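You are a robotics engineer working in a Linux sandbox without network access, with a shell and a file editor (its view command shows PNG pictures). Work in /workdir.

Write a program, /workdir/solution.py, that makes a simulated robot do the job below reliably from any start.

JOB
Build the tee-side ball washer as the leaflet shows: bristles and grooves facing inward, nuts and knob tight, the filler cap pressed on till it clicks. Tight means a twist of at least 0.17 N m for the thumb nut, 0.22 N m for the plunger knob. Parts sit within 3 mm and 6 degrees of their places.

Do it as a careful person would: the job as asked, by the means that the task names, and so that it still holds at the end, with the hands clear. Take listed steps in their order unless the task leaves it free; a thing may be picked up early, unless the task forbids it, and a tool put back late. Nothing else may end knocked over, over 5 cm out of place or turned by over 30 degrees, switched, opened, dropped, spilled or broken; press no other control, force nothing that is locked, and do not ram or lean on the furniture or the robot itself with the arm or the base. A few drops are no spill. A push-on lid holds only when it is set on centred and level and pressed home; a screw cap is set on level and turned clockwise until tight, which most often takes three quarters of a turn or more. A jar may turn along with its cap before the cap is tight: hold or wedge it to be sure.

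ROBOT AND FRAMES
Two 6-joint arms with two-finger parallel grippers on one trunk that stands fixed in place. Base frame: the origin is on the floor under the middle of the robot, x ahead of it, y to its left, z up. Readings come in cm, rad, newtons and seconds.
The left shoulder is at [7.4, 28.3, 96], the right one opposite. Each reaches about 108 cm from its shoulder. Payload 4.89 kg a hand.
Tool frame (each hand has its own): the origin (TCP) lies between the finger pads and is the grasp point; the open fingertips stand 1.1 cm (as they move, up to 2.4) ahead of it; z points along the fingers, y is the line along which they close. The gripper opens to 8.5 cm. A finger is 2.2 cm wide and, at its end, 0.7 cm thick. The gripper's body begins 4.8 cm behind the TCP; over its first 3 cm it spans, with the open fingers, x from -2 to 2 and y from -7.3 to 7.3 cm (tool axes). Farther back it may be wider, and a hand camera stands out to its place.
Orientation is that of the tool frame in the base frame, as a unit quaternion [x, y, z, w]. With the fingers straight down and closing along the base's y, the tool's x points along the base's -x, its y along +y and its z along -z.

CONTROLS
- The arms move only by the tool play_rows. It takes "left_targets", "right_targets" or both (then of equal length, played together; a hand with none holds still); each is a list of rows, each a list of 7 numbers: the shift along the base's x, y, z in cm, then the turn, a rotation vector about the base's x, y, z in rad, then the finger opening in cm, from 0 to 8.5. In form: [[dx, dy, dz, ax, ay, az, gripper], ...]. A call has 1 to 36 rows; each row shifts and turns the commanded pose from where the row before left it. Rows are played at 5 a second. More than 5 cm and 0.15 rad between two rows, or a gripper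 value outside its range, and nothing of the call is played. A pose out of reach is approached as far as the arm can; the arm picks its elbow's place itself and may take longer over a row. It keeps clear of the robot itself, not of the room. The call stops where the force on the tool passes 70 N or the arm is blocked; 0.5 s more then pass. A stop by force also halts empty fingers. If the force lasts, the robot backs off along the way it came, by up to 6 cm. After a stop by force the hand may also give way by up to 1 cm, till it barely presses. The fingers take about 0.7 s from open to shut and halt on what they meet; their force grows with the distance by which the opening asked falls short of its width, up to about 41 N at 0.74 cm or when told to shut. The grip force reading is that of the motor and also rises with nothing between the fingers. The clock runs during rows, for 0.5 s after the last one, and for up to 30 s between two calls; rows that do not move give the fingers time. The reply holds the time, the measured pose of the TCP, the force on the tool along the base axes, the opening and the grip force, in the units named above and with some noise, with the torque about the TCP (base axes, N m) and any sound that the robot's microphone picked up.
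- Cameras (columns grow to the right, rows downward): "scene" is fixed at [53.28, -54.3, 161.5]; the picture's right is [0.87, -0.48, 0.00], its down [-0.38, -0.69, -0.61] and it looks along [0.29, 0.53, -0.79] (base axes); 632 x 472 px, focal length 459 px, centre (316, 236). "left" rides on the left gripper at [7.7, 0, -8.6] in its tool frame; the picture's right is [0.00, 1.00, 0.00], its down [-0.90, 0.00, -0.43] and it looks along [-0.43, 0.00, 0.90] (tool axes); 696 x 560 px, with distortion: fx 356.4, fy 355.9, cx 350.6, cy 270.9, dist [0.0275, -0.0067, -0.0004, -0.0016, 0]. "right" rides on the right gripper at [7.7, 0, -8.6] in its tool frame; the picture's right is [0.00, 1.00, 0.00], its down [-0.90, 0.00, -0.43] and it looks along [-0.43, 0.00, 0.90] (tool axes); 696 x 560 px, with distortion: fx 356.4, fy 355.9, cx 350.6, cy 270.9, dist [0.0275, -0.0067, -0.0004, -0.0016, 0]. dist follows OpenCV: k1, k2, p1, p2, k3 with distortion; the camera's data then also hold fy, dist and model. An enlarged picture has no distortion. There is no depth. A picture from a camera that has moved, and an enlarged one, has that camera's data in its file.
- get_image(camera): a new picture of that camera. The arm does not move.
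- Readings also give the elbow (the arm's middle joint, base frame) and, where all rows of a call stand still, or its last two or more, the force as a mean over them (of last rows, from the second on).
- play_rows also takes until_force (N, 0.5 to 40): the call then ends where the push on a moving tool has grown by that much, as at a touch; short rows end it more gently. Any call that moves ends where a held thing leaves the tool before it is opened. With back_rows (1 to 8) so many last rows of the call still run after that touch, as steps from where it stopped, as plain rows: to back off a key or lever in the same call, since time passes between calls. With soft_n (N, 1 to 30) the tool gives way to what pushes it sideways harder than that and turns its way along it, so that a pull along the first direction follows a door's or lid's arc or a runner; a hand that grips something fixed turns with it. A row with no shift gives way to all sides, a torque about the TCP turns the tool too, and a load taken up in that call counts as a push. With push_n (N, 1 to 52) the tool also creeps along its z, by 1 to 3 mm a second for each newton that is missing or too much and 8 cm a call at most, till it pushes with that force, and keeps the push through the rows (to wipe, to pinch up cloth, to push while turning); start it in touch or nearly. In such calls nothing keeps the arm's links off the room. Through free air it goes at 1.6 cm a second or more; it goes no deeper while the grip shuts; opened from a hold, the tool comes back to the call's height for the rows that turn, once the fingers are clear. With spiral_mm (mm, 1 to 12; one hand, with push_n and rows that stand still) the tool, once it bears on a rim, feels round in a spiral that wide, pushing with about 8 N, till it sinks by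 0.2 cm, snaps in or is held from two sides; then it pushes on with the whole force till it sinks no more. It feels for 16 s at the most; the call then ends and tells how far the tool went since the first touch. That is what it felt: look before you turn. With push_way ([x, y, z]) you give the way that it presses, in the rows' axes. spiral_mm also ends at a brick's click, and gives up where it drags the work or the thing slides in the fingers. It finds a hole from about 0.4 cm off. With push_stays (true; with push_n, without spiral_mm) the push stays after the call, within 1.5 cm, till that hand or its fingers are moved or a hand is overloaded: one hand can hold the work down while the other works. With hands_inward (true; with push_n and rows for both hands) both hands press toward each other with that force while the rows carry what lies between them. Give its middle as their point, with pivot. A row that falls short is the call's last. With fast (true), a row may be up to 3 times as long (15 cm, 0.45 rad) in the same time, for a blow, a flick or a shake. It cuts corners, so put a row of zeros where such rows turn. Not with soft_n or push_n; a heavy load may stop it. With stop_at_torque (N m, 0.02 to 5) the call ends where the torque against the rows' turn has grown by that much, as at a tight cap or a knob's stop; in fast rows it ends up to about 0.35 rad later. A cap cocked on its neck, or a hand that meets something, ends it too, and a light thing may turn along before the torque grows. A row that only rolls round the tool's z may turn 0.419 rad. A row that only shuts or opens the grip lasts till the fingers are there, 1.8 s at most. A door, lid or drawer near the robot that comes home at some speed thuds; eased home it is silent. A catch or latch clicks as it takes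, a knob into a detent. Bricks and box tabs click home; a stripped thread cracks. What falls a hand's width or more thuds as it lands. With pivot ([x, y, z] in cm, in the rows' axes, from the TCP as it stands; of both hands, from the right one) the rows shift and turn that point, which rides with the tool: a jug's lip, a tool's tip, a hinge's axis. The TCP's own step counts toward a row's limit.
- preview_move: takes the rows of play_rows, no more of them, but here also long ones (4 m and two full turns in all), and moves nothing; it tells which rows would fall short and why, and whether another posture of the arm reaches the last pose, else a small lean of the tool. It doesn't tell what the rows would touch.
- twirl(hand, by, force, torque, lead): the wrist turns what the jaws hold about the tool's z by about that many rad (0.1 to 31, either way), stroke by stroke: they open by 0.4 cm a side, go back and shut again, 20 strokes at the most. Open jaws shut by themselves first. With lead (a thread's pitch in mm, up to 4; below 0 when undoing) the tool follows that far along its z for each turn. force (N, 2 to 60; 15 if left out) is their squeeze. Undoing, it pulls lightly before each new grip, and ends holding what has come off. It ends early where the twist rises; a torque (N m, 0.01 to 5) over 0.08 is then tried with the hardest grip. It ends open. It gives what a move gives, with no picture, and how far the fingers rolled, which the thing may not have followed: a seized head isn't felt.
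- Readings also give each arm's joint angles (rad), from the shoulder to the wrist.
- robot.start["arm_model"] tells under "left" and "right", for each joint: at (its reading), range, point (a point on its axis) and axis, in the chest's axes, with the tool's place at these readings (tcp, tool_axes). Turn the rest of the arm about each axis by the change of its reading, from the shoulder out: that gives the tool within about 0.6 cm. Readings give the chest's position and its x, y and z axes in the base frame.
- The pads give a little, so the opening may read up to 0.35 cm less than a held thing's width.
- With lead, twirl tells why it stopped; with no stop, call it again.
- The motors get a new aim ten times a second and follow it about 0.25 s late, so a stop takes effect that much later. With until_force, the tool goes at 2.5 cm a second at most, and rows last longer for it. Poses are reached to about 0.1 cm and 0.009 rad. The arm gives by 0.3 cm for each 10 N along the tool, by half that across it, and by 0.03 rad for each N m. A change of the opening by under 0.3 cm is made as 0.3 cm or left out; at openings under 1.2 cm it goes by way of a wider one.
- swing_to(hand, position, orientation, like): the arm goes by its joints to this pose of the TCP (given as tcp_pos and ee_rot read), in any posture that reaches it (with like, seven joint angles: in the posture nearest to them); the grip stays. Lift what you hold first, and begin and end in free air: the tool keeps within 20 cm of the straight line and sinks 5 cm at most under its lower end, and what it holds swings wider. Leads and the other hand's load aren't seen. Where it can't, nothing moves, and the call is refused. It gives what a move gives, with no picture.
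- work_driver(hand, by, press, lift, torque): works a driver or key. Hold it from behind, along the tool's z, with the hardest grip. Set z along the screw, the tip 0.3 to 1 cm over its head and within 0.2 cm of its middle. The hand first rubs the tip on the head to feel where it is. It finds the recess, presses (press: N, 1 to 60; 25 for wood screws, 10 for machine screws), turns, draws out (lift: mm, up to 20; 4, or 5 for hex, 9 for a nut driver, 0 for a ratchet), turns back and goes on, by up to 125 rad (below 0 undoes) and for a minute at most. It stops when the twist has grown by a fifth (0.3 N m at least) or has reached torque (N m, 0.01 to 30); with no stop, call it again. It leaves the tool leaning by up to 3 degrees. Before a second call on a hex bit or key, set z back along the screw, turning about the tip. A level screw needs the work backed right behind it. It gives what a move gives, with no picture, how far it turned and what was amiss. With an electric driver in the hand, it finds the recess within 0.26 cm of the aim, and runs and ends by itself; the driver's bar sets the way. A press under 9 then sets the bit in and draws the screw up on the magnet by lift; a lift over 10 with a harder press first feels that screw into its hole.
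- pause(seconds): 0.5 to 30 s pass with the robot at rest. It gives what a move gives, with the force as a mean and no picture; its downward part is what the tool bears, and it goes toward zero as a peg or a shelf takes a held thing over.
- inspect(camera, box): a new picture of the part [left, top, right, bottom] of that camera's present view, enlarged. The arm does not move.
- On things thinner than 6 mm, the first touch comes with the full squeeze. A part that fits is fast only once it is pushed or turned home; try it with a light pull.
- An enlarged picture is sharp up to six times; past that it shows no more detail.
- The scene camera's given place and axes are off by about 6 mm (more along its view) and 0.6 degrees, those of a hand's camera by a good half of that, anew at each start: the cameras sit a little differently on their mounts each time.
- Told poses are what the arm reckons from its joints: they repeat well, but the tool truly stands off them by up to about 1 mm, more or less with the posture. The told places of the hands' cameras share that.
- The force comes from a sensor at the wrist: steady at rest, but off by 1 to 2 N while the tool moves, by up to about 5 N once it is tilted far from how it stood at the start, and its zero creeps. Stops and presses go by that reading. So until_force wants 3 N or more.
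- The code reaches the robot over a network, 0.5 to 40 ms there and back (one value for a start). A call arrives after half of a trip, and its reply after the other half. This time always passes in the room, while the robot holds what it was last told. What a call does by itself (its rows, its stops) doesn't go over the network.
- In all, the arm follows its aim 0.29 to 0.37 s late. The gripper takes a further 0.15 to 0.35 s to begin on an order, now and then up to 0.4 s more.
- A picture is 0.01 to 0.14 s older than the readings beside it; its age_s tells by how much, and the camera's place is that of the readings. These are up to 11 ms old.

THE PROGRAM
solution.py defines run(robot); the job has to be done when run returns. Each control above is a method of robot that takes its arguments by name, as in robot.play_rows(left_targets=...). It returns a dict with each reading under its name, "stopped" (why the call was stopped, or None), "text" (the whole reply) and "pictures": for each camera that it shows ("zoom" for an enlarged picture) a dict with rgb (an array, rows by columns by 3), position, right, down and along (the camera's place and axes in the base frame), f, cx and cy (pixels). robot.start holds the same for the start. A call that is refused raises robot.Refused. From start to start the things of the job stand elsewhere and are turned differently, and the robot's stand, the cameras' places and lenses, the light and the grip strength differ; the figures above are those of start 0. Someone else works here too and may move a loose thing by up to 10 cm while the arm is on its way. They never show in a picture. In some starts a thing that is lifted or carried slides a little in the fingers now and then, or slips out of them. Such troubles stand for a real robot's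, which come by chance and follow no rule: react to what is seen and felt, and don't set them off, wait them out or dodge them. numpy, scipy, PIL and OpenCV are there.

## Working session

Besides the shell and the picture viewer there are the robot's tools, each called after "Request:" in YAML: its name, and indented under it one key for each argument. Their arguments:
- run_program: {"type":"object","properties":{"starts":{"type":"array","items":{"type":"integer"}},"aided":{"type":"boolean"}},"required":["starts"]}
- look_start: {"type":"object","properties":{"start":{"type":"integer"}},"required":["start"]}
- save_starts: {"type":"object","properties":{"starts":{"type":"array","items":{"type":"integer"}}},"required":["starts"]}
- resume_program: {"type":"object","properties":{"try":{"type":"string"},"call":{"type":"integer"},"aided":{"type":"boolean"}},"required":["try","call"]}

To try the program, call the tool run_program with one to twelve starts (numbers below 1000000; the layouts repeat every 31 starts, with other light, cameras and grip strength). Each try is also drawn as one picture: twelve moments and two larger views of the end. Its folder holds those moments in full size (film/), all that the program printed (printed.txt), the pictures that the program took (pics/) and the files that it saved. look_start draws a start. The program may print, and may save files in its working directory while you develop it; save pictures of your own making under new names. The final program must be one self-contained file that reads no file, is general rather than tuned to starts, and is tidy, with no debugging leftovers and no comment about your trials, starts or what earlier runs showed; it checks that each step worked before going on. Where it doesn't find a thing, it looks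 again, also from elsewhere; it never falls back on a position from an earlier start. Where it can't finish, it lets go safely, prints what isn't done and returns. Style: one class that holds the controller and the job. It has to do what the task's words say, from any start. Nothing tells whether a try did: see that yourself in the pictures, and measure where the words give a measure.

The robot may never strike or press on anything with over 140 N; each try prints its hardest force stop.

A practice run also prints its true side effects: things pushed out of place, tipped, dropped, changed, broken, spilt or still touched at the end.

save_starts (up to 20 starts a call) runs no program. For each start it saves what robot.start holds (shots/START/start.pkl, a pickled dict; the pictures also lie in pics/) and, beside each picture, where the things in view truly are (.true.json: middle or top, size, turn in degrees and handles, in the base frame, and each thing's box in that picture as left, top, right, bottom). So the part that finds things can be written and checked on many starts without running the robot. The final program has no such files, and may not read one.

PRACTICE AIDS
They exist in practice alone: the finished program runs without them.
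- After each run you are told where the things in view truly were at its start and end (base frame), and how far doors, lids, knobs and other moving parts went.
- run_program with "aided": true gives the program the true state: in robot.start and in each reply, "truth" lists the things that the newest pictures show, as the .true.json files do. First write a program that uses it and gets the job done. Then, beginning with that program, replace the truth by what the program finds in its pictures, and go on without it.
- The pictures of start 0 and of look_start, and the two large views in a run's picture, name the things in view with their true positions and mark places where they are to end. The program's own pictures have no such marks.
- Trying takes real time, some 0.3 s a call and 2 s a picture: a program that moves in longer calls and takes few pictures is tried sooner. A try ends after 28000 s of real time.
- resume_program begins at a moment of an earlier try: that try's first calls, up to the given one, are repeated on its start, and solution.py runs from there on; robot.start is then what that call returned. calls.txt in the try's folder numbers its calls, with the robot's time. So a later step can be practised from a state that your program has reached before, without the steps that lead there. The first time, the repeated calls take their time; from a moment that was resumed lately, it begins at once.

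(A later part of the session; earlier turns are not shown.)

```bash
cd /workdir && cat src/n_job.py
```

```text
    # ------------------------------------------------------------ taking and setting down

    def grip_holds(self, hand):
        return -0.6 < self.read(hand, 'opening') - hand.held.hold.width < 0.3

    def take(self, thing, pick):
        """Looks once more from just above a thing, grips it and lifts it."""
        hand, shape, name = pick.hand, MODELS[thing.kind], PARTS[thing.kind].name
        top = apply(thing.pose, shape.corners)[:, 2].max()
        back = np.clip(top - pick.tool[2, 3] + 3.5, 3.5, 6.0)
        self.failed.append(pick.tool)
        self.travel(hand, shifted(pick.tool, -back * pick.tool[:3, 2]), pick.opening)
        view = self.look(hand, apply(thing.pose, shape.middle), shape.radius + 1.0)
        seen = fit([view], thing.kind, thing.pose, (0.15, 0.15, 0.02, 0.015, 0.015, 0.04), FINE, self.others(thing))
        if seen.found < 0.55:
            raise RuntimeError(f'the {name} is not where it was')
        goal, thing.pose = seen.pose @ inverse(thing.pose) @ pick.tool, seen.pose
        near = shifted(goal, -1.0 * goal[:3, 2])
        self.move(hand, line(self.tool(hand), near, 0.5) + line(near, goal, 0.35) + [goal], until_force=7)
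        self.aim(hand, goal)
        if pick.hold.depth < 0.3 and self.tip_height(hand, pick.hold.width) < 0.5:
            self.feel_bench(hand, thing, pick.hold.width)
        self.move(hand, [], 0)
        thing.in_hand = thing.as_taken = gripped(thing.kind, inverse(self.tool(hand)) @ thing.pose, pick.hold)
        thing.hold, thing.state, hand.held = pick.hold, 'held', thing
        if not self.grip_holds(hand):
            self.let_go(hand, 'loose', pick.opening - pick.hold.width)
            raise RuntimeError(f'the fingers have no good hold of the {name}')
        self.move(hand, line(self.tool(hand), shifted(self.tool(hand), Z * pick.rise), 1.0))
        self.failed.pop()

    def tip_height(self, hand, opening):
        return apply(self.tool(hand), gripper_boxes(opening).corners)[..., 2].min() - BENCH

    def feel_bench(self, hand, thing, width):
        """Sets the fingers around a thin thing by touch, so that they close just clear of the bench."""
        if self.sink(hand, self.tip_height(hand, hand.opening) + 0.45, 3, 0.05):
            felt = self.tip_height(hand, hand.opening)
            lowest = apply(thing.pose, MODELS[thing.kind].corners)[:, 2].min() - BENCH
            thing.pose = shifted(thing.pose, Z * (felt - lowest))
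        self.move(hand, [shifted(self.tool(hand), Z * (fingertip(width) - fingertip(hand.opening)))] * 2)

    def aim(self, hand, goal, point=(0, 0, 0), within=0.055):
        """Brings a point of the tool frame to its place as closely as the arm can."""
        for _ in range(3):
            T = self.tool(hand)
            off = apply(goal, point) - apply(T, point)
            if np.linalg.norm(turn_between(T, goal)) > 0.012:
                self.move(hand, line(T, goal) + [goal])
            elif abs(off).max() > within:
                self.move(hand, [shifted(T, off)] * 2)
            else:
                break

    def measure_load(self, hand):
        """Finds how the held thing sits between the pads, where it may have slid down or tipped."""
        thing, T = hand.held, self.tool(hand)
        shape, start = MODELS[thing.kind], T @ thing.as_taken
        view = self.look(hand, apply(start, shape.middle), shape.radius + 1.2)
        view.hidden.pop()
        pivot, firm = apply(start, thing.hold.at), (0.15, 0.1, 0.01, 0.005, 0.004 * shape.radius, 0.015)
        guesses = [(start, firm, FINE), (T @ thing.in_hand, firm, FINE)]
        for slide in np.arange(0, min(3.1, 0.5 + 0.5 * shape.radius), 0.3):
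            for tip in (0, -0.2, 0.2):
                guesses.append((shifted(turned(start, T[:3, 1] * tip, pivot), -Z * slide),
                                (0.2, 0.1, 0.15, 0.005, 0.1 if tip or shape.radius < 5 else 0.03, 0.015),
                                (0.6, 0.4) + FINE if tip else FINE))
        results = [fit([view], thing.kind, *guess, self.others(), T[:3, :3], pivot) for guess in guesses]
        most = max(result.count for result in results)

        def merit(result):
            aside = np.linalg.norm((apply(result.pose, shape.middle) - apply(start, shape.middle))[:2])
            tipped_by = np.linalg.norm(turn_between(start, result.pose))
            return (result.found * min(1, result.count / (0.6 * most + 0.1)) - 3 * result.gap
                    - 0.5 * min(aside, 0.4) - 0.5 * min(tipped_by, 0.1) + 0.08 * (result is results[0]))

        best = max(results, key=merit)
        if best.found < 0.45 or not self.grip_holds(hand):
            raise RuntimeError(f'the {PARTS[thing.kind].name} does not sit well in the hand')
        thing.in_hand = inverse(T) @ best.pose

    def let_go(self, hand, state, margin, back=3.0):
        """Opens the fingers a little and draws them off the thing."""
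        thing, T = hand.held, self.tool(hand)
        thing.pose, thing.state, hand.held = T @ thing.in_hand, state, None
        self.play(hand, [], thing.hold.width + margin)
        self.move(hand, line(self.tool(hand), shifted(self.tool(hand), -back * T[:3, 2]), 1.0))

    def free_spots(self, thing, keep_free=None):
        """Clear places on the bench within easy reach, each with a cost, the best first."""
        radius, taken = np.hypot(*np.sort(MODELS[thing.kind].half)[1:]), np.zeros(CELLS, bool)
        taken[tuple(place_cell(self.cloud([thing])).T)] = True
        if keep_free is not None:
            taken |= keep_free
        room, inside = (CELL * cv2.distanceTransform(mask.astype(np.uint8), cv2.DIST_L2, 5)
                        for mask in (~taken, self.bench.top))
        cells = np.argwhere((room > radius + 1.2) & (inside > radius + 3))
        cells = cells[(cells % 8 == 0).all(1)]
        places, where = cell_place(cells), tuple(cells.T)
        cost = 0.4 * (radius + 5 - room[where]).clip(0) + 0.3 * (radius + 7 - inside[where]).clip(0)
        cost += 0.3 * (radius + 17 - np.linalg.norm(places - self.tub.pose[:2, 3], axis=1)).clip(0)
        cost += 0.06 * np.linalg.norm(places - thing.pose[:2, 3], axis=1)
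        far = [np.linalg.norm(self.tub.pose[:2, 3] - hand.base[:2]) for hand in self.hands]
        workers = [hand for hand, distance in zip(self.hands, far) if distance <= max(81, min(far))]
        cost += np.min([np.linalg.norm(places - hand.base[:2], axis=1) - 85 for hand in workers], 0).clip(0)
        spots = []
        for k in np.argsort(cost):
            if len(spots) < 40 and all(np.linalg.norm(places[k] - place) > 4 for place, _ in spots):
                spots.append((places[k], cost[k]))
        return spots

    def set_down(self, hand, keep_free=None):
        """Sets the held thing down on a clear place, upright if the grip allows it."""
        thing = hand.held
        thing.pose = self.tool(hand) @ thing.in_hand
        way = parking(hand, thing.kind, thing.in_hand, thing.hold, thing.pose, self.free_spots(thing, keep_free),
                      self.cloud())
        if way is None:
            raise RuntimeError(f'there is no place to set the {PARTS[thing.kind].name} down')
        goal = shifted(way.rest, Z * way.lift) @ inverse(thing.in_hand)
        self.travel(hand, shifted(goal, Z * 3.0))
        with suppress(RuntimeError):
            self.measure_load(hand)
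        height = apply(self.tool(hand) @ thing.in_hand, MODELS[thing.kind].corners)[:, 2].min() - BENCH
        self.sink(hand, min(3.0, height), 3, 0.15)
        self.let_go(hand, 'loose', 1.2, 4.0)
        thing.pose = way.rest

    def bring_near(self, thing, keep_free=None):
        """Moves a thing to where it is easier to take, and turns it nearer to upright."""
        spots, rest = self.free_spots(thing, keep_free), self.cloud([thing])
        pick = picks(self.hands, thing, self.cloud(), rest, self.failed, lambda hand, in_hand, grasp, budget:
                     parking(hand, thing.kind, in_hand, grasp.hold, thing.pose, spots, rest, budget))
        if pick is None:
            return self.drag(thing)
        self.take(thing, pick)
        self.measure_load(pick.hand)
        self.set_down(pick.hand, keep_free)

    def drag(self, thing):
        """Draws a thing that no grip can get at into the open."""
        plan = dragging(self.hands, thing, self.cloud([thing]), morph(self.bench.top, cv2.MORPH_ERODE, 14.0))
        if plan is None or thing.state == 'racked':
            raise RuntimeError(f'neither hand can take the {PARTS[thing.kind].name}')
        hand, back = plan.hand, -4 * plan.tool[:3, 2]
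        self.travel(hand, shifted(plan.tool, back), 0)
        self.move(hand, line(self.tool(hand), shifted(plan.tool, Z * 0.6), 0.5), until_force=7)
        self.sink(hand, 0.9, 4)
        start = self.tool(hand)
        self.play(hand, line(start, shifted(start, plan.way), 0.4), push_n=7, push_way=[0, 0, -1])
        thing.pose, thing.state = shifted(thing.pose, (self.tool(hand) - start)[:3, 3] * (1, 1, 0)), 'astray'
        self.move(hand, line(self.tool(hand), shifted(self.tool(hand), back + Z), 1.0))

    # ------------------------------------------------------------ the tub

    def best_stand(self):
        """The best place for the tub within the arms' reach, and the loose things in its way."""
        here, best = self.tub.pose[:2, 3], None
        loose = [thing for thing in self.things if thing.state in ('loose', 'astray')]
        fixed = tuple(place_cell(self.cloud([self.tub, *loose])).T)
        cells = [tuple(place_cell(apply(thing.pose, MODELS[thing.kind].cloud)).T) for thing in loose]
        top = morph(self.bench.top, cv2.MORPH_ERODE, 3.0)
        for place in [here, *(np.array((x, y)) for x in np.arange(66, 88, 1.5) for y in np.arange(-12, 28, 1.5))]:
            far = [max(0.0, np.linalg.norm(place - hand.base[:2]) - 80) for hand in self.hands]
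            cost = 3 * far[0] + min(1.5 * far[1], 7.0)
            if place is not here:
                cost += 2.5 + 0.08 * np.linalg.norm(place - here)
            if (far[0] > 1 and place is not here) or (best and cost > best.cost):
                continue
            in_way = []
            if place is not here:
                swept = footprint(self.tub.pose, place, 1.5)
                if swept[fixed].any() or (swept & ~top).any():
                    continue
                swept = footprint(self.tub.pose, place, 3.5)
                in_way = [thing for thing, where in zip(loose, cells) if swept[where].any()]
                cost += 1.5 * len(in_way) + swept[fixed].any()
            if best is None or cost < best.cost:
                best = Record(place=place, in_way=in_way, cost=cost)
        return best

    def draw_tub(self, place):
        """Pinches a wall of the tub, takes most of its weight and draws it over the bench."""
        hand, T, way = self.left, self.tub.pose, np.r_[place - self.tub.pose[:2, 3], 0]
        cloud, boxes, options = self.cloud([self.tub]), gripper_boxes(4.6), []
        for side in (1, -1):
            for lean in (0, -10, 10, -20, 20, -28, 28):
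                for facing in (1, -1):
                    z = pose(turn=Y * np.radians(lean))[:3, :3] @ -Z
                    G = T @ frame(np.array([0, side * 3.93, FLANGE - 0.8]) - 0.3 * z, z, facing * Y)
                    poses = [G, shifted(G, way), shifted(G, -5 * G[:3, 2])]
                    if all(reaches(hand, P, 0.3) and clearance(hand, P, boxes, cloud)[0] > 1 for P in poses):
                        options.append((abs(lean) / 5 - side * T[:3, 1] @ unit(way) + abs(roll_of(hand, G)) / 4, G))
        if not options:
            raise RuntimeError('the tub is out of reach')
        G = min(options, key=lambda option: option[0])[1]
        self.travel(hand, shifted(G, -7 * G[:3, 2]), 4.6)
        self.examine(hand)
        G = self.tub.pose @ inverse(T) @ G
        self.move(hand, line(self.tool(hand), G, 0.5), until_force=8)
        self.move(hand, [], 0)
        corners = [shifted(self.tool(hand), shift) for shift in (0 * Z, 0.7 * Z, way + 0.7 * Z, way)]
        stopped = self.play(hand, [P for a, b in zip(corners, corners[1:]) for P in line(a, b, 0.5)], until_force=25)
        self.set_tub(shifted(self.tub.pose, (self.tool(hand)[:3, 3] - G[:3, 3]) * (1, 1, 0)))
        self.play(hand, [], 4.6)
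        self.move(hand, line(self.tool(hand), shifted(self.tool(hand), -6 * G[:3, 2]), 1.0))
        self.calibrate(hand)
        if stopped:
            raise RuntimeError('the tub did not slide freely')

    def fitted(self, kind):
        return next((thing for thing in self.things if thing.kind == kind and thing.state == 'fitted'), None)

    def examine(self, hand):
        """A picture of the washer's top; its place is brought up to date from the tub or, later, the cover."""
        view = self.look(hand, apply(self.tub.pose, Z * FLANGE), 10.0)
        lead = self.fitted('cover') if self.covered else self.tub
        seen = fit([view], lead.kind, lead.pose, (0.3, 0.3, 0.04, 0.002, 0.002, 0.03), (0.4,) + FINE,
                   self.others(lead))
        if seen.found < 0.55:
            raise RuntimeError('the tub is not where it was')
        T = seen.pose @ inverse(lead.pose) @ self.tub.pose
        top = apply(T, Z * (FLANGE + 2 * self.covered))
        self.set_tub(level(top[0], top[1], BENCH, yaw_of(T)))
        return view

    def bring_tub_near(self):
        for _ in range(8):
            stand = self.best_stand()
            if np.linalg.norm(stand.place - self.tub.pose[:2, 3]) < 1.0:
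                return
            if stand.in_way:
                thing = stand.in_way[0]
                if self.locate(thing):
                    self.bring_near(thing, footprint(self.tub.pose, stand.place, 6.0))
                else:
                    self.forget(thing)
                    self.take_stock(self.wide_views())
            else:
                self.draw_tub(stand.place)

    # ------------------------------------------------------------ fitting

    def fetch(self, kind, seat):
        """Takes a part in a grip with which it can be put on its seat; tells with which hand."""
        for _ in range(6):
            thing = self.find(kind)
            if thing.state == 'fitted':
                raise RuntimeError(f'the {PARTS[kind].name} is on a seat already')
            rest = self.cloud([thing])
            pick = picks(self.hands, thing, self.cloud(), rest, self.failed, lambda hand, in_hand, grasp, budget:
                         None if PARTS[kind].round and grasp.aside else
                         placing(hand, kind, in_hand, grasp.hold, self.tub.pose @ seat, rest, budget))
            if pick:
                self.take(thing, pick)
                return pick.hand
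            self.bring_near(thing)
        raise RuntimeError(f'no grip is found for the {PARTS[kind].name}')

    def seated(self, view, thing):
        """The pose of a part that is down on its seat, where it has some play; None if it doesn't show."""
        seen = fit([view], thing.kind, self.tub.pose @ thing.seat, (0.1, 0.1, 1e-3, 1e-4, 1e-4, 0.05), FINE,
                   self.others(thing))
        return seen.pose if seen.found > 0.6 else None

    def seat_in(self, view, kind, seat):
        """Where a seat truly is, given the play of the part that carries it."""
        T, base = self.tub.pose @ seat, self.fitted(PARTS[kind].base)
        seen = None if base is None else self.seated(view, base)
        if seen is not None:
            carried = seen @ inverse(base.seat) @ seat
            T = shifted(T, (carried - T)[:3, 3].clip(-0.2, 0.2) * (1, 1, 0))
        return T

    def line_up(self, hand, seat):
        """Brings the held part over its seat; tells its pose when seated and the height at which to let go."""
        thing, part = hand.held, PARTS[hand.held.kind]
        rise = part.entry - seat[2, 3]

        def plan(T):
            way = placing(hand, thing.kind, thing.in_hand, thing.hold, T, self.cloud(), slack=7)
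            if way is None:
                raise RuntimeError(f'the {part.name} cannot be put in as it is held')
            return way

        self.measure_load(hand)
        hover = shifted(plan(self.tub.pose @ seat).seat, Z * (rise + 2.5)) @ inverse(thing.in_hand)
        aside = min(4.5, apply(thing.in_hand, MODELS[thing.kind].corners)[:, 0].max()) * (part.lean < 50)
        top = max(0.0, self.height() - part.entry - 1.0)
        self.travel(hand, drawn_in(hand, shifted(hover, Z * top - aside * unit(hover[:3, 0] * (1, 1, 0)))))
        self.measure_load(hand)
        way = plan(self.seat_in(self.examine(hand), thing.kind, seat))
        thing.seat = seat
        self.go(hand, shifted(way.seat, Z * (rise + 2.2)) @ inverse(thing.in_hand))
        return way

    def height(self):
        """The height of the washer as it stands."""
        return max(apply(thing.pose, MODELS[thing.kind].corners)[:, 2].max() for thing in self.things
                   if thing.state == 'fitted' or thing is self.tub) - BENCH

    def lower(self, hand, to, force, step=0.1):
        """Moves a hand to a pose below it unless it meets a force; tells whether it met one."""
        stopped = self.play(hand, line(self.tool(hand), to, step), until_force=force)
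        if hand.held and not self.grip_holds(hand):
            raise RuntimeError(f'the {PARTS[hand.held.kind].name} has left the hand')
        return bool(stopped)

    def sink(self, hand, depth, force, step=0.1):
        return self.lower(hand, shifted(self.tool(hand), -Z * depth), force, step)

    def slip_on(self, hand, way, tries):
        """Lowers the held part into its slot or on to its stud, trying around the aim; tells whether it went."""
        thing, part = hand.held, PARTS[hand.held.kind]
        rim = shifted(way.seat, Z * (part.entry - thing.seat[2, 3])) @ inverse(thing.in_hand)
        foot = apply(thing.in_hand, 2 * MODELS[thing.kind].middle * (way.seat[2, 2] < 0))
        early = self.lower(hand, shifted(rim, Z * 0.5), 5, 0.3)
        above = (self.tool(hand) - rim)[2, 3] + 0.7 if early else 0.5
        offsets = sorted(((x + y / 2, y * 0.87) for x in range(-3, 4) for y in range(-3, 4)),
                         key=lambda offset: np.hypot(*offset))
        for offset in offsets[:tries]:
            self.move(hand, [shifted(self.tool(hand), Z * (above - (self.tool(hand) - rim)[2, 3]))])
            self.aim(hand, shifted(rim, way.seat[:3, :2] @ offset * 0.1 + Z * above), foot)
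            self.sink(hand, above + part.bite + 0.4, 5)
            height = (self.tool(hand) - rim)[2, 3]
            if height < -part.bite:
                return True
            above = max(above, height + 0.55)
        self.move(hand, line(self.tool(hand), shifted(self.tool(hand), Z * 2.5), 1.0))
        return False

    def put_on(self, kind, seat):
        """Fetches a part, unless a hand has it already, and lets it down on its seat."""
        hand = next((hand for hand in self.hands if hand.held), None) or self.fetch(kind, seat)
        thing, self.clicked = hand.held, False
        for tries in (13, 31):
            way = self.line_up(hand, seat)
            if self.slip_on(hand, way, tries):
                break
            thing.seat = None
        else:
            raise RuntimeError(f'the {PARTS[kind].name} does not go on')
        depth = (self.tool(hand) - shifted(way.seat, Z * way.height) @ inverse(thing.in_hand))[2, 3]
        self.sink(hand, depth, *((10, 0.5) if depth > 3 else (5, 0.15)))
        self.let_go(hand, 'fitted', 0.7)
        thing.pose, thing.doubted = self.tub.pose @ seat, False
        return thing

    # ------------------------------------------------------------ driving home

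    def stand_over(self, at, opening):
        """Takes a hand to a little above a place on the washer, fingers down; tells which hand."""
        cloud, boxes = self.cloud(), gripper_boxes(opening)
        for hand in sorted(self.hands, key=lambda hand: np.linalg.norm(self.tool(hand)[:3, 3] - at)):
            roll = np.clip(roll_of(hand, self.tool(hand)), -2.8, 2.8)
            for rise in np.arange(4.5, 12):
                T = rolled(hand, at + Z * rise, -Z, roll)
                if reaches(hand, T) and min(clearance(hand, T, boxes, cloud)) > 1.2:
                    self.travel(hand, T, opening)
                    return hand
        raise RuntimeError('the washer is out of reach')

    def gauge(self, hand, thing):
        """Measures a part that was put on; tells how far its highest side stands above its seat."""
        part = PARTS[thing.kind]
        view = self.examine(hand)
        seat = self.seat_in(view, thing.kind, thing.seat)
        others = self.others(thing)
        spread = (0.04, 0.04, 0.5, *[0.002 if part.round or part.lean > 50 else 0.03] * 2, 0.05)
        best = None
        for aside in (0 * Z, X, -X, Y, -Y):
            for height in np.arange(0, part.entry - thing.seat[2, 3] + 0.2, 0.4):
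                seen = fit([view], thing.kind, shifted(seat, 0.15 * aside + Z * height), spread, FINE, others)
                if best is None or seen.evidence > best.evidence:
                    best = seen
                if best.found > 0.85:
                    break
            if best.found > 0.65:
                break
        if best.found < 0.55 or (best.found < 0.9 and colour_share(view, thing.kind, best.pose, others) < 0.08):
            if thing.doubted:
                self.lose(thing)
            thing.doubted = True
            raise RuntimeError(f'the {part.name} is not on its seat')
        height = max(((best.pose - seat) @ (x, y, 0, 1))[2] for x, y in part.presses)
        down = self.seated(view, thing) if height < 0.25 else None
        thing.pose, thing.doubted = best.pose if down is None else down, False
        return height

    def top_of(self, thing):
        return apply(thing.pose, Z * 2 * MODELS[thing.kind].middle[2])

    def press(self, thing, force):
        """Presses on the highest side of a part with the shut fingers."""
        points = [apply(thing.pose, (x, y, 0)) for x, y in PARTS[thing.kind].presses]
        at, own = max(points, key=lambda point: point[2]), apply(thing.pose, MODELS[thing.kind].cloud)
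        at[2] = own[np.linalg.norm((own - at)[:, :2], axis=1) < 0.8, 2].max()
        hand = self.stand_over(at, 0)
        start, cloud, boxes = self.tool(hand), self.cloud([thing]), gripper_boxes(0)
        poses = [rolled(hand, at + Z * (fingertip(0) + 0.6), -Z, roll) for roll in np.linspace(-2.8, 2.8, 15)]
        goal = max(poses, key=lambda T: clearance(hand, shifted(T, -Z), boxes, cloud, 0.8)[0]
                   - 0.02 * abs(roll_of(hand, T) - roll_of(hand, start)))
        self.go(hand, shifted(goal, Z * (start - goal)[2, 3]))
        self.move(hand, line(self.tool(hand), goal, 0.5), until_force=8)
        self.aim(hand, goal)
        self.sink(hand, thing.pose[2, 3] - BENCH - thing.seat[2, 3] + 1.0 + 0.04 * force, force)
        self.move(hand, line(self.tool(hand), shifted(self.tool(hand), Z * 3), 1.0))

    def press_home(self, thing):
        """Sees to it that a part is down on its seat; the cap has to click."""
        cap = thing.kind == 'cap'
        for tried, force in enumerate((28, 40, 40, None) if cap else (10, 20, 20, None)):
            height = self.gauge(self.stand_over(self.top_of(thing), 5.0), thing)
            if cap and self.clicked and height < 0.6:
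                return
            if height < (0.3 if tried else 0.22) and not (cap and force):
                return
            if force:
                self.press(thing, force)
        thing.state = 'astray'
        raise RuntimeError(f'the {PARTS[thing.kind].name} does not go home')

    def screw_down(self, thing):
        """Turns a nut or the knob down its thread till it is tight."""
        part, hold = PARTS[thing.kind], PARTS[thing.kind].grips[0]
        hand, tight = self.stand_over(self.top_of(thing), hold.width + 1.4), 0
        for _ in range(8):
            height = self.gauge(hand, thing)
            if tight and height < (0.2 if tight == 1 else 0.35):
                return
            at = apply(thing.pose, hold.at) + Z * (fingertip(hold.width) - hold.depth + 0.15)
            goal = rolled(hand, at, -Z, roll_of(hand, self.tool(hand)))
            self.move(hand, line(self.tool(hand), goal, 0.4) + [goal], until_force=7)
            self.aim(hand, goal)
            self.reading = self.robot.twirl(hand=hand.name, by=15.0, force=15, torque=part.torque,
                                            lead=10 * part.pitch)
            tight = tight + 1 if 'torque asked' in str(self.reading['stopped']) else 0
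            self.move(hand, line(self.tool(hand), shifted(self.tool(hand), Z * 2.0), 1.0), hold.width + 1.4)
        raise RuntimeError(f'the {part.name} does not come tight')

    def skew(self, hand, thing):
        """Measures a part that can turn on the plunger rod; tells by how many degrees it is off its line."""
        view, others = self.examine(hand), self.others(thing)
        seat, spread = self.tub.pose @ thing.seat, (0.1, 0.1, 1e-3, 1e-4, 1e-4, 0.1)
        results = [fit([view], thing.kind, seat @ level(0, 0, 0, degrees), spread, (0.4,) + FINE, others)
                   for degrees in range(-90, 90, 10)]
        best = max(results, key=lambda result: result.found + colour_share(view, thing.kind, result.pose, others))
        if best.found < 0.5:
            raise RuntimeError(f'the {PARTS[thing.kind].name} does not show clearly')
        thing.pose = best.pose
        return yaw_of(inverse(seat) @ best.pose)

    def turn_straight(self, hand, bumper, knob, skew):
        """Takes the bumper by its ends and turns it on to its line; clockwise, if far, so as not to undo the knob."""
        hold = PARTS['bumper'].grips[-1]
        turn = -np.radians((skew + 15) % 180 - 15)
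        at = apply(bumper.pose, hold.at) + Z * (fingertip(hold.width) - 0.2)
        G = min((frame(at, -Z, side * bumper.pose[:3, 0]) for side in (1, -1)),
                key=lambda G: abs(roll_of(hand, G) - turn / 2))
        turn = max(turn, roll_of(hand, G) - ROLL + 0.05)
        above = shifted(G, Z * (self.top_of(knob)[2] + 3.5 - at[2]))
        self.go(hand, above, WIDE)
        self.move(hand, line(above, G, 0.4) + [G], until_force=7)
        self.aim(hand, G)
        self.move(hand, [], hold.width - 0.6)
        if self.read(hand, 'opening') > hold.width - 0.4:
            self.play(hand, line(G, turned(G, Z * turn, at), turn=0.04), stop_at_torque=0.4)
        self.move(hand, [], WIDE)
        self.move(hand, line(self.tool(hand), shifted(self.tool(hand), (above - G)[:3, 3]), 1.0))

    def fit_part(self, kind, seat):
        thing = next((thing for thing in self.things if thing.state == 'fitted' and thing.seat is seat), None)
        thing = thing or self.put_on(kind, seat)
        if PARTS[kind].pitch:
            self.screw_down(thing)
        else:
            self.press_home(thing)
        if kind == 'cover':                     # it hides the tub, and its holes tell where the studs are
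            self.covered, self.tub.pose = True, thing.pose @ inverse(seat)
```

```bash
cd /workdir && cat src/a_geometry.py
```

```text
"""Builds the tee-side ball washer.

Every part has a small solid model. The hand cameras find a part by its colour, a fit of the
model's edges gives its pose, and a planner picks a grasp that suits both the place where the
part lies and the place where it belongs. Lengths are in cm, poses are 4 x 4 matrices.
"""
from contextlib import suppress
from itertools import product
from types import SimpleNamespace as Record

import cv2
import numpy as np
from scipy.ndimage import gaussian_filter1d, label
from scipy.spatial import ConvexHull
from scipy.spatial.transform import Rotation

X, Y, Z = np.eye(3)
BENCH = 74.0                                    # height of the bench top
NEAREST_WALL = 68.0                             # the wall to the robot's left is at least so far off


# ---------------------------------------------------------------- poses

def pose(at=(0, 0, 0), turn=(0, 0, 0)):
    """A pose from a place and a rotation vector or matrix."""
    T = np.eye(4)
    T[:3, :3] = turn if np.ndim(turn) == 2 else cv2.Rodrigues(np.array(turn, float))[0]
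    T[:3, 3] = at
    return T


def level(x, y, z, degrees=0.0):
    return pose((x, y, z), Z * np.radians(degrees))


def unit(v):
    return v / (np.linalg.norm(v, axis=-1, keepdims=True) + 1e-12)


def frame(at, z, y):
    """The pose with this z axis and its y axis as near as can be to y."""
    z = unit(np.array(z, float))
    x = unit(np.cross(y, z))
    return pose(at, np.array([x, np.cross(z, x), z]).T)


def inverse(T):
    return pose(-T[:3, 3] @ T[:3, :3], T[:3, :3].T)


def apply(T, points):
    return np.asarray(points, float) @ T[:3, :3].T + T[:3, 3]


def shifted(T, by):
    return pose(T[:3, 3] + by, T[:3, :3])


def turned(T, turn, about):
    R = pose(turn=turn)[:3, :3]
    return pose(about + R @ (T[:3, 3] - about), R @ T[:3, :3])


def turn_between(A, B):
    return Rotation.from_matrix(B[:3, :3] @ A[:3, :3].T).as_rotvec()


def angle(a, b):
    return float(np.degrees(np.arccos(np.clip(unit(a) @ unit(b), -1, 1))))


def swing(a, b):
    """The shortest turn that takes direction a to direction b."""
    return unit(np.cross(a, b)) * np.radians(angle(a, b))


def yaw_of(T):
    return float(np.degrees(np.arctan2(T[1, 0], T[0, 0])))


# ---------------------------------------------------------------- solid models

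def oblong(hx, hy, r=0.0, at=(0, 0)):
    """A rectangle with round corners, counter-clockwise."""
    points = []
    for k, (sx, sy) in enumerate(((1, 1), (-1, 1), (-1, -1), (1, -1))):
        for a in (k + np.linspace(0, 1, 6 if r else 1)) * np.pi / 2:
            points.append((sx * (hx - r) + r * np.cos(a), sy * (hy - r) + r * np.sin(a)))
    return np.array(points) + at


def circle(r, at=(0, 0), sides=24):
    a = np.arange(sides) * 2 * np.pi / sides
    return np.c_[np.cos(a), np.sin(a)] * r * (1 + 3.3 / sides ** 2) + at


def ring(outline, z):
    return np.c_[outline, np.full(len(outline), z)]


def edge_samples(a, b, normal_1, normal_2, step):
    """Points along the edges a-b, each with its direction and the normals of both faces."""
    rows = [np.zeros((0, 4, 3))]
    for p, q, m, n in zip(a, b, np.broadcast_to(normal_1, a.shape), np.broadcast_to(normal_2, a.shape)):
        count = int(np.clip(round(np.linalg.norm(q - p) / step), 1, 14))
        rows.append([[p + (q - p) * (i + 0.5) / count, unit(q - p), m, n] for i in range(count)])
    return np.concatenate(rows)


def convex(corners):
    hull = ConvexHull(corners)
    middle = corners.mean(0)
    return Record(corners=corners[hull.vertices], planes=np.unique(hull.equations.round(6), axis=0),
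                  middle=middle, radius=np.linalg.norm(corners - middle, axis=1).max())


def skin(solid, step=0.4):
    """Points on the surface of a convex solid."""
    low, high = solid.corners.min(0), solid.corners.max(0)
    axes = [np.linspace(a, b, int((b - a) / step) + 2) for a, b in zip(low, high)]
    grid = np.stack(np.meshgrid(*axes), -1).reshape(-1, 3)
    depth = grid @ solid.planes[:, :3].T + solid.planes[:, 3]
    outside, nearest = depth.max(1), solid.planes[depth.argmax(1), :3]
    near = (outside > -0.5 * step) & (outside < 0.6 * step)
    return (grid - outside[:, None] * nearest)[near]


def loft(rings, step, ends=(True, True), colour=None, solid=True):
    """A body through rings that rise one above the other."""
    rings = np.array(rings, float)
    onward = np.roll(rings, -1, 1)
    walls = unit(np.cross(onward[:-1] - rings[:-1], rings[1:] - rings[:-1]))
    faces = [-Z, *walls, Z]
    edges = [edge_samples(rings[i], onward[i], faces[i], faces[i + 1], step)
             for i in range(0 if ends[0] else 1, len(rings) - (0 if ends[1] else 1))]
    edges += [edge_samples(rings[i], rings[i + 1], np.roll(wall, 1, 0), wall, step)
              for i, wall in enumerate(walls)]
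    solids = [convex(rings.reshape(-1, 3))] if solid else []
    for each in solids:
        each.colour = colour
    return Record(edges=np.concatenate(edges), solids=solids)


def prism(outline, z0, z1, step, **options):
    return loft([ring(outline, z0), ring(outline, z1)], step, **options)


def lathe(profile, step, at=(0, 0), sides=24, **options):
    return loft([ring(circle(r, at, sides), z) for r, z in profile], step, **options)


def filler(outline, z0, z1, colour=None):
    """A solid without edges of its own."""
    return Record(edges=np.zeros((0, 4, 3)), solids=prism(outline, z0, z1, 9, colour=colour).solids)


def mouth(outline, z, facing, step):
    """The rim of a hole in a face that looks up (facing 1) or down (-1)."""
    a = ring(outline, z)
    b = np.roll(a, -1, 0)
    return Record(edges=edge_samples(a, b, facing * Z, unit(np.cross(Z, b - a)), step), solids=[])


def moved(piece, T):
    edges = piece.edges @ T[:3, :3].T
    edges[:, 0] += T[:3, 3]
    solids = [convex(apply(T, solid.corners)) for solid in piece.solids]
    for new, old in zip(solids, piece.solids):
        new.colour = old.colour
    return Record(edges=edges, solids=solids)


def model(*pieces):
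    solids = [solid for piece in pieces for solid in piece.solids]
    corners = np.concatenate([solid.corners for solid in solids])
    low, high = corners.min(0), corners.max(0)
    cloud = np.concatenate([skin(solid) for solid in solids])
    return Record(edges=np.concatenate([piece.edges for piece in pieces]), solids=solids, corners=corners,
                  middle=(low + high) / 2, half=(high - low) / 2, cloud=cloud,
                  radius=np.linalg.norm(corners - (low + high) / 2, axis=1).max())


def mirrored(quarter):
    """A whole outline from its part in the first quadrant."""
    quarter = np.array(quarter, float)
    half = np.r_[quarter, quarter[::-1] * (-1, 1)]
    return np.r_[half, -half]


FLOOR, FLANGE, STUD_TOP = 1.4, 11.8, 15.1       # heights in the tub
STUDS = ((4.42, 4.37), (-4.42, 4.37), (-5.72, -4.26), (5.72, -4.26))
NECK = (0.0, -3.57)
PLATE = oblong(6.8, 5.45, 1.0)
CAVITY = mirrored([(4.28, 1.18), (2.54, 1.18), (2.54, 0.78), (2.27, 0.78), (2.27, 2.72), (2.53, 2.72),
                   (2.53, 3.54), (0.19, 3.54), (0.19, 2.72), (0.44, 2.72), (0.44, 2.42)])
RAIL = np.array([(0.8, 1.1), (-0.8, 1.1), (-0.8, 0.575), (-0.3, 0.575), (-0.3, -0.575), (-0.8, -0.575),
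                 (-0.8, -1.1), (0.8, -1.1)])
KNOB_HEAD = [(1.1, 1.5), (1.7, 1.9), (1.95, 2.6), (1.8, 3.4), (1.2, 4.0), (0.1, 4.1)]

MODELS = {
    'tub': model(
        prism(oblong(7.5, 6.0, 1.0), 0, 1.0, 0.8, colour='green'),
        filler(oblong(4.9, 4.05, 0.8), 1.0, 11.0, 'green'),
        prism(PLATE, 11.0, FLANGE, 0.4, colour='green'),
        mouth(CAVITY, FLANGE, 1, 0.4),
        *[lathe([(0.3, FLANGE), (0.3, 15.0), (0.22, STUD_TOP)], 0.25, at, 12, ends=(False, True))
          for at in STUDS]),
    'block': model(prism(oblong(11.0, 7.5, 0.5), 0, 4.0, 0.6, colour='wood')),
    'strip': model(
        loft([ring(oblong(1.1 - c, 0.35 - c), z) for c, z in ((0.2, 0), (0, 0.2), (0, 11.6))], 0.1, colour='blue'),
        filler(oblong(0.75, 0.75, at=(0, -1.1)), 1.8, 9.8)),
    'rail': model(
        prism(RAIL, 0, 11.6, 0.15, solid=False),
        filler(oblong(0.55, 1.1, at=(0.25, 0)), 0, 11.6, 'white'),
        *[filler(oblong(0.25, 0.2625, at=(-0.55, y)), 0, 11.6, 'white') for y in (-0.8375, 0.8375)]),
    'paddle': model(
        loft([ring(oblong(3.0 - c, 0.5 - c), z) for c, z in ((0.3, 0), (0, 0.3), (0, 13.7), (0.2, 14.1))], 0.15,
             colour='gold'),
        *[moved(mouth(circle(2.2, (0, 4.8)), 0.5 * side, side, 0.5), pose(turn=X * np.pi / 2))
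          for side in (1, -1)],
        lathe([(0.4, 14.1), (0.4, 16.2), (0.3, 16.3)], 0.25, sides=12, ends=(False, True))),
    'gasket': model(
        prism(PLATE, 0, 0.4, 0.4, solid=False),
        *[mouth(oblong(4.46, 3.67), z, facing, 0.4) for z, facing in ((0, -1), (0.4, 1))],
        *[mouth(circle(0.38, at, 16), z, facing, 0.4) for at in STUDS for z, facing in ((0, -1), (0.4, 1))],
        *[filler(oblong(1.17, 5.45, 1.0, (x, 0)), 0, 0.4, 'red') for x in (-5.63, 5.63)],
        *[filler(oblong(5.8, 0.895, at=(0, y)), 0, 0.4, 'red') for y in (-4.565, 4.565)]),
    'cover': model(
        prism(PLATE, 0, 1.6, 0.4, colour='green'),
        prism(oblong(3.79, 1.3, 0.4), 1.6, 3.2, 0.4, ends=(False, True), colour='green'),
        mouth(oblong(3.15, 0.62), 3.2, 1, 0.4),
        lathe([(0.8, 1.6), (0.8, 2.29)], 0.4, NECK, ends=(False, True), colour='green'),
        mouth(circle(0.59, NECK), 2.29, 1, 0.4),
        *[mouth(circle(0.37, at), 1.6, 1, 0.4) for at in STUDS]),
    'nut': model(
        lathe([(0.7, 0), (0.7, 0.25)], 0.2, sides=32, ends=(True, False), colour='gold'),
        lathe([(1.14, 0.25), (1.14, 1.1)], 0.15, sides=40, colour='gold'),
        mouth(circle(0.34), 1.1, 1, 0.2), mouth(circle(0.34), 0, -1, 0.2)),
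    'cap': model(
        lathe([(1.175, 0), (1.175, 1.13), (1.13, 1.25), (1.0, 1.3)], 0.2, sides=40, colour='black'),
        mouth(circle(0.82), 0, -1, 0.2)),
    'bumper': model(
        loft([ring(oblong(3.8 - c, 1.4 - c, 0.6 - c), z) for c, z in ((0.08, 0), (0, 0.08), (0, 0.82), (0.08, 0.9))],
             0.25, colour='black')),
    'knob': model(
        lathe([(1.1, 0), (1.1, 1.5)], 0.2, sides=32, ends=(True, False), colour='red'),
        lathe(KNOB_HEAD, 0.25, sides=40, ends=(False, False), colour='red'),
        mouth(circle(0.44), 0, -1, 0.2)),
}
RACKED = ([('strip', level(x, 4.25, 0.6)) for x in (7.5, 2.5, -2.5, -7.5)]
          + [('rail', level(x, -4.0, 0.6)) for x in (-4.05, -8.55)] + [('paddle', level(5.0, -4.0, 0.6))])
MODELS['rack'] = model(MODELS['block'], *[moved(MODELS[kind], T) for kind, T in RACKED])


# ---------------------------------------------------------------- the parts and their places

def tipped(*degrees, axes=(X,)):
    return [pose(turn=axis * np.radians(d)) for d in degrees for axis in axes]


def lying(*rolls):
    return [pose(turn=X * np.pi / 2) @ level(0, 0, 0, roll) for roll in rolls]


def grip(at, across, width, depth, cost=0.0):
    """The pads close along across on the point at, their tips up to depth beyond it."""
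    return Record(at=np.array(at, float), across=across, width=width, depth=depth, cost=cost)


def part(name, colour, seen_at, rests=tipped(0), leans=(), twins=(), alike=(), round=False, grips=(),
         entry=0.0, bite=0.7, drop=0.0, lean=0.0, base=None, pitch=0.0, torque=0.0, presses=((0, 0),)):
    """What the job knows of a kind of thing.

    seen_at: the height of its top as it lies; rests: the attitudes in which it can lie; leans: further tips
    when it leans on something; twins: half turns that keep its outline but not its details; alike: half
    turns that change nothing; entry: the height in the tub at which it meets its slot or stud; bite: how far
    below that it is surely on; drop: how far above its seat it may be let go; lean: by how many degrees the
    tool may lean as it puts the part in; base: the part that carries its seat; pitch and torque: of its
    thread; presses: where a fingertip may press it home.
    """
    return Record(name=name, colour=colour, seen_at=seen_at, rests=rests, leans=leans, round=round, grips=grips,
                  twins=[0 * Z, *(np.pi * axis for axis in twins)], alike=[np.pi * axis for axis in alike],
                  entry=entry, bite=bite, drop=drop, lean=lean, base=base, pitch=pitch, torque=torque,
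                  presses=presses)


ASLANT = tipped(-30, -15, 15, 30)
PARTS = {
    'tub': part('tub', 'green', FLANGE, twins=[Z]),
    'rack': part('brush block', 'blue', 11.5),
    'block': part('brush block', 'wood', 4.0, twins=[Z]),
    'strip': part('brush strip', 'blue', 0.8, lying(180, 0, 76, -76) + tipped(0), ASLANT, [Y], entry=FLANGE, drop=6.0,
                  lean=55, grips=[grip((0, 0, 10.7), Y, 0.7, 0.8), grip((0, 0, 10.2), X, 2.2, 0.8, 1.0),
                                  grip((0, 0, 6.5), X, 2.2, 0.8, 3.0), grip((0, 0, 2.0), X, 2.2, 0.8, 6.0),
                                  grip((0, -0.75, 6.5), Y, 2.2, 0.8, 6.0)]),
    'rail': part('guide rail', 'white', 1.4, lying(0, 90) + tipped(0), ASLANT, [Z], [X], entry=FLANGE, drop=6.0,
                 lean=55, grips=[grip((0, 0, z), across, width, 0.8, cost)
                                 for z, cost in ((9.2, 0), (2.4, 0), (10.8, 2.5), (0.8, 2.5), (5.8, 4))
                                 for across, width in ((X, 1.6), (Y, 2.2))]),
    'paddle': part('paddle', 'gold', 0.8, lying(0, 90) + tipped(0), ASLANT, [Y], [Z], entry=FLOOR + 11.6, drop=4.0,
                   lean=55, grips=[grip((0, 0, z), across, width, 1.0, cost + (width > 1))
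                                   for z, cost in ((11.5, 0), (12.9, 1.5), (8.2, 4), (1.3, 6))
                                   for across, width in ((Y, 1.0), (X, 6.0))]),
    'gasket': part('gasket', 'red', 0.8, leans=tipped(-8, 8, axes=(X, Y)), twins=[Z], alike=[Y], entry=STUD_TOP,
                   drop=2.0, lean=45, presses=((0, 4.5), (0, -4.5), (5.6, 0), (-5.6, 0)),
                   grips=[grip((aside, side * 4.565, 0.2), Y, 1.79, 0.2, abs(aside) / 2)
                          for side in (1, -1) for aside in (0, -2.2, 2.2)]
                   + [grip((side * 5.64, aside, 0.2), X, 2.36, 0.2, 0.5 + abs(aside) / 2)
                      for side in (1, -1) for aside in (0, -1.8, 1.8)]),
    'cover': part('cover', 'green', 1.6, leans=tipped(-10, 10, axes=(X, Y)), twins=[Z], entry=STUD_TOP + 0.2,
                  lean=25, presses=((0, 3.7), (-2.9, -3.7), (2.9, -3.7), (5.6, 0), (-5.6, 0)),
                  grips=[grip((0, 0, 2.5), Y, 2.6, 0.65), grip((0, 0, 2.5), X, 7.58, 0.65, 1.5)]),
    'nut': part('thumb nut', 'gold', 1.2, tipped(0, 90), tipped(15, 30, 60), [X], round=True, entry=STUD_TOP,
                bite=0.42, lean=8, pitch=0.1, torque=0.26, grips=[grip((0, 0, 0.64), Y, 2.28, 0.38)]),
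    'cap': part('filler cap', 'black', 1.3, tipped(0, 90), tipped(15, 30, 60), [X], round=True, entry=14.5,
                bite=0.3, lean=8, base='cover', grips=[grip((0, 0, 0.75), Y, 2.4, 0.45)]),
    'bumper': part('bumper', 'black', 1.1, tipped(0, 90), tipped(-36, -18, 18, 36) + tipped(-14, 14, axes=(Y,)),
                   alike=[X, Y, Z], entry=FLOOR + 16.3, lean=12, base='paddle', presses=((2.0, 0), (-2.0, 0)),
                   grips=[grip((x, 0, 0.45), Y, 2.8, 0.33, abs(x)) for x in (0, -1.2, 1.2, -2.4, 2.4)]
                   + [grip((0, 0, 0.45), X, 7.6, 0.33, 2.0)]),
    'knob': part('knob', 'red', 2.8, tipped(0, 74, 180), tipped(-25, 25), round=True, entry=FLOOR + 16.3,
                 bite=0.35, lean=8, base='paddle', pitch=0.125, torque=0.3, grips=[grip((0, 0, 2.7), Y, 3.88, 1.1)]),
}
STEPS = ([('strip', level(x, y, FLOOR, 0 if y > 0 else 180)) for y in (3.13, -3.13) for x in (1.36, -1.36)]
         + [('rail', level(3.42, 0, FLOOR)), ('rail', level(-3.42, 0, FLOOR, 180)), ('paddle', level(0, 0, FLOOR)),
            ('gasket', level(0, 0, FLANGE)), ('cover', level(0, 0, FLANGE + 0.4))]
         + [('nut', level(*STUDS[k], FLANGE + 2.0)) for k in (0, 2, 1, 3)]
         + [('cap', level(*NECK, FLANGE + 2.0)), ('bumper', level(0, 0, FLOOR + 14.1)),
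            ('knob', level(0, 0, FLOOR + 15.0))])
```

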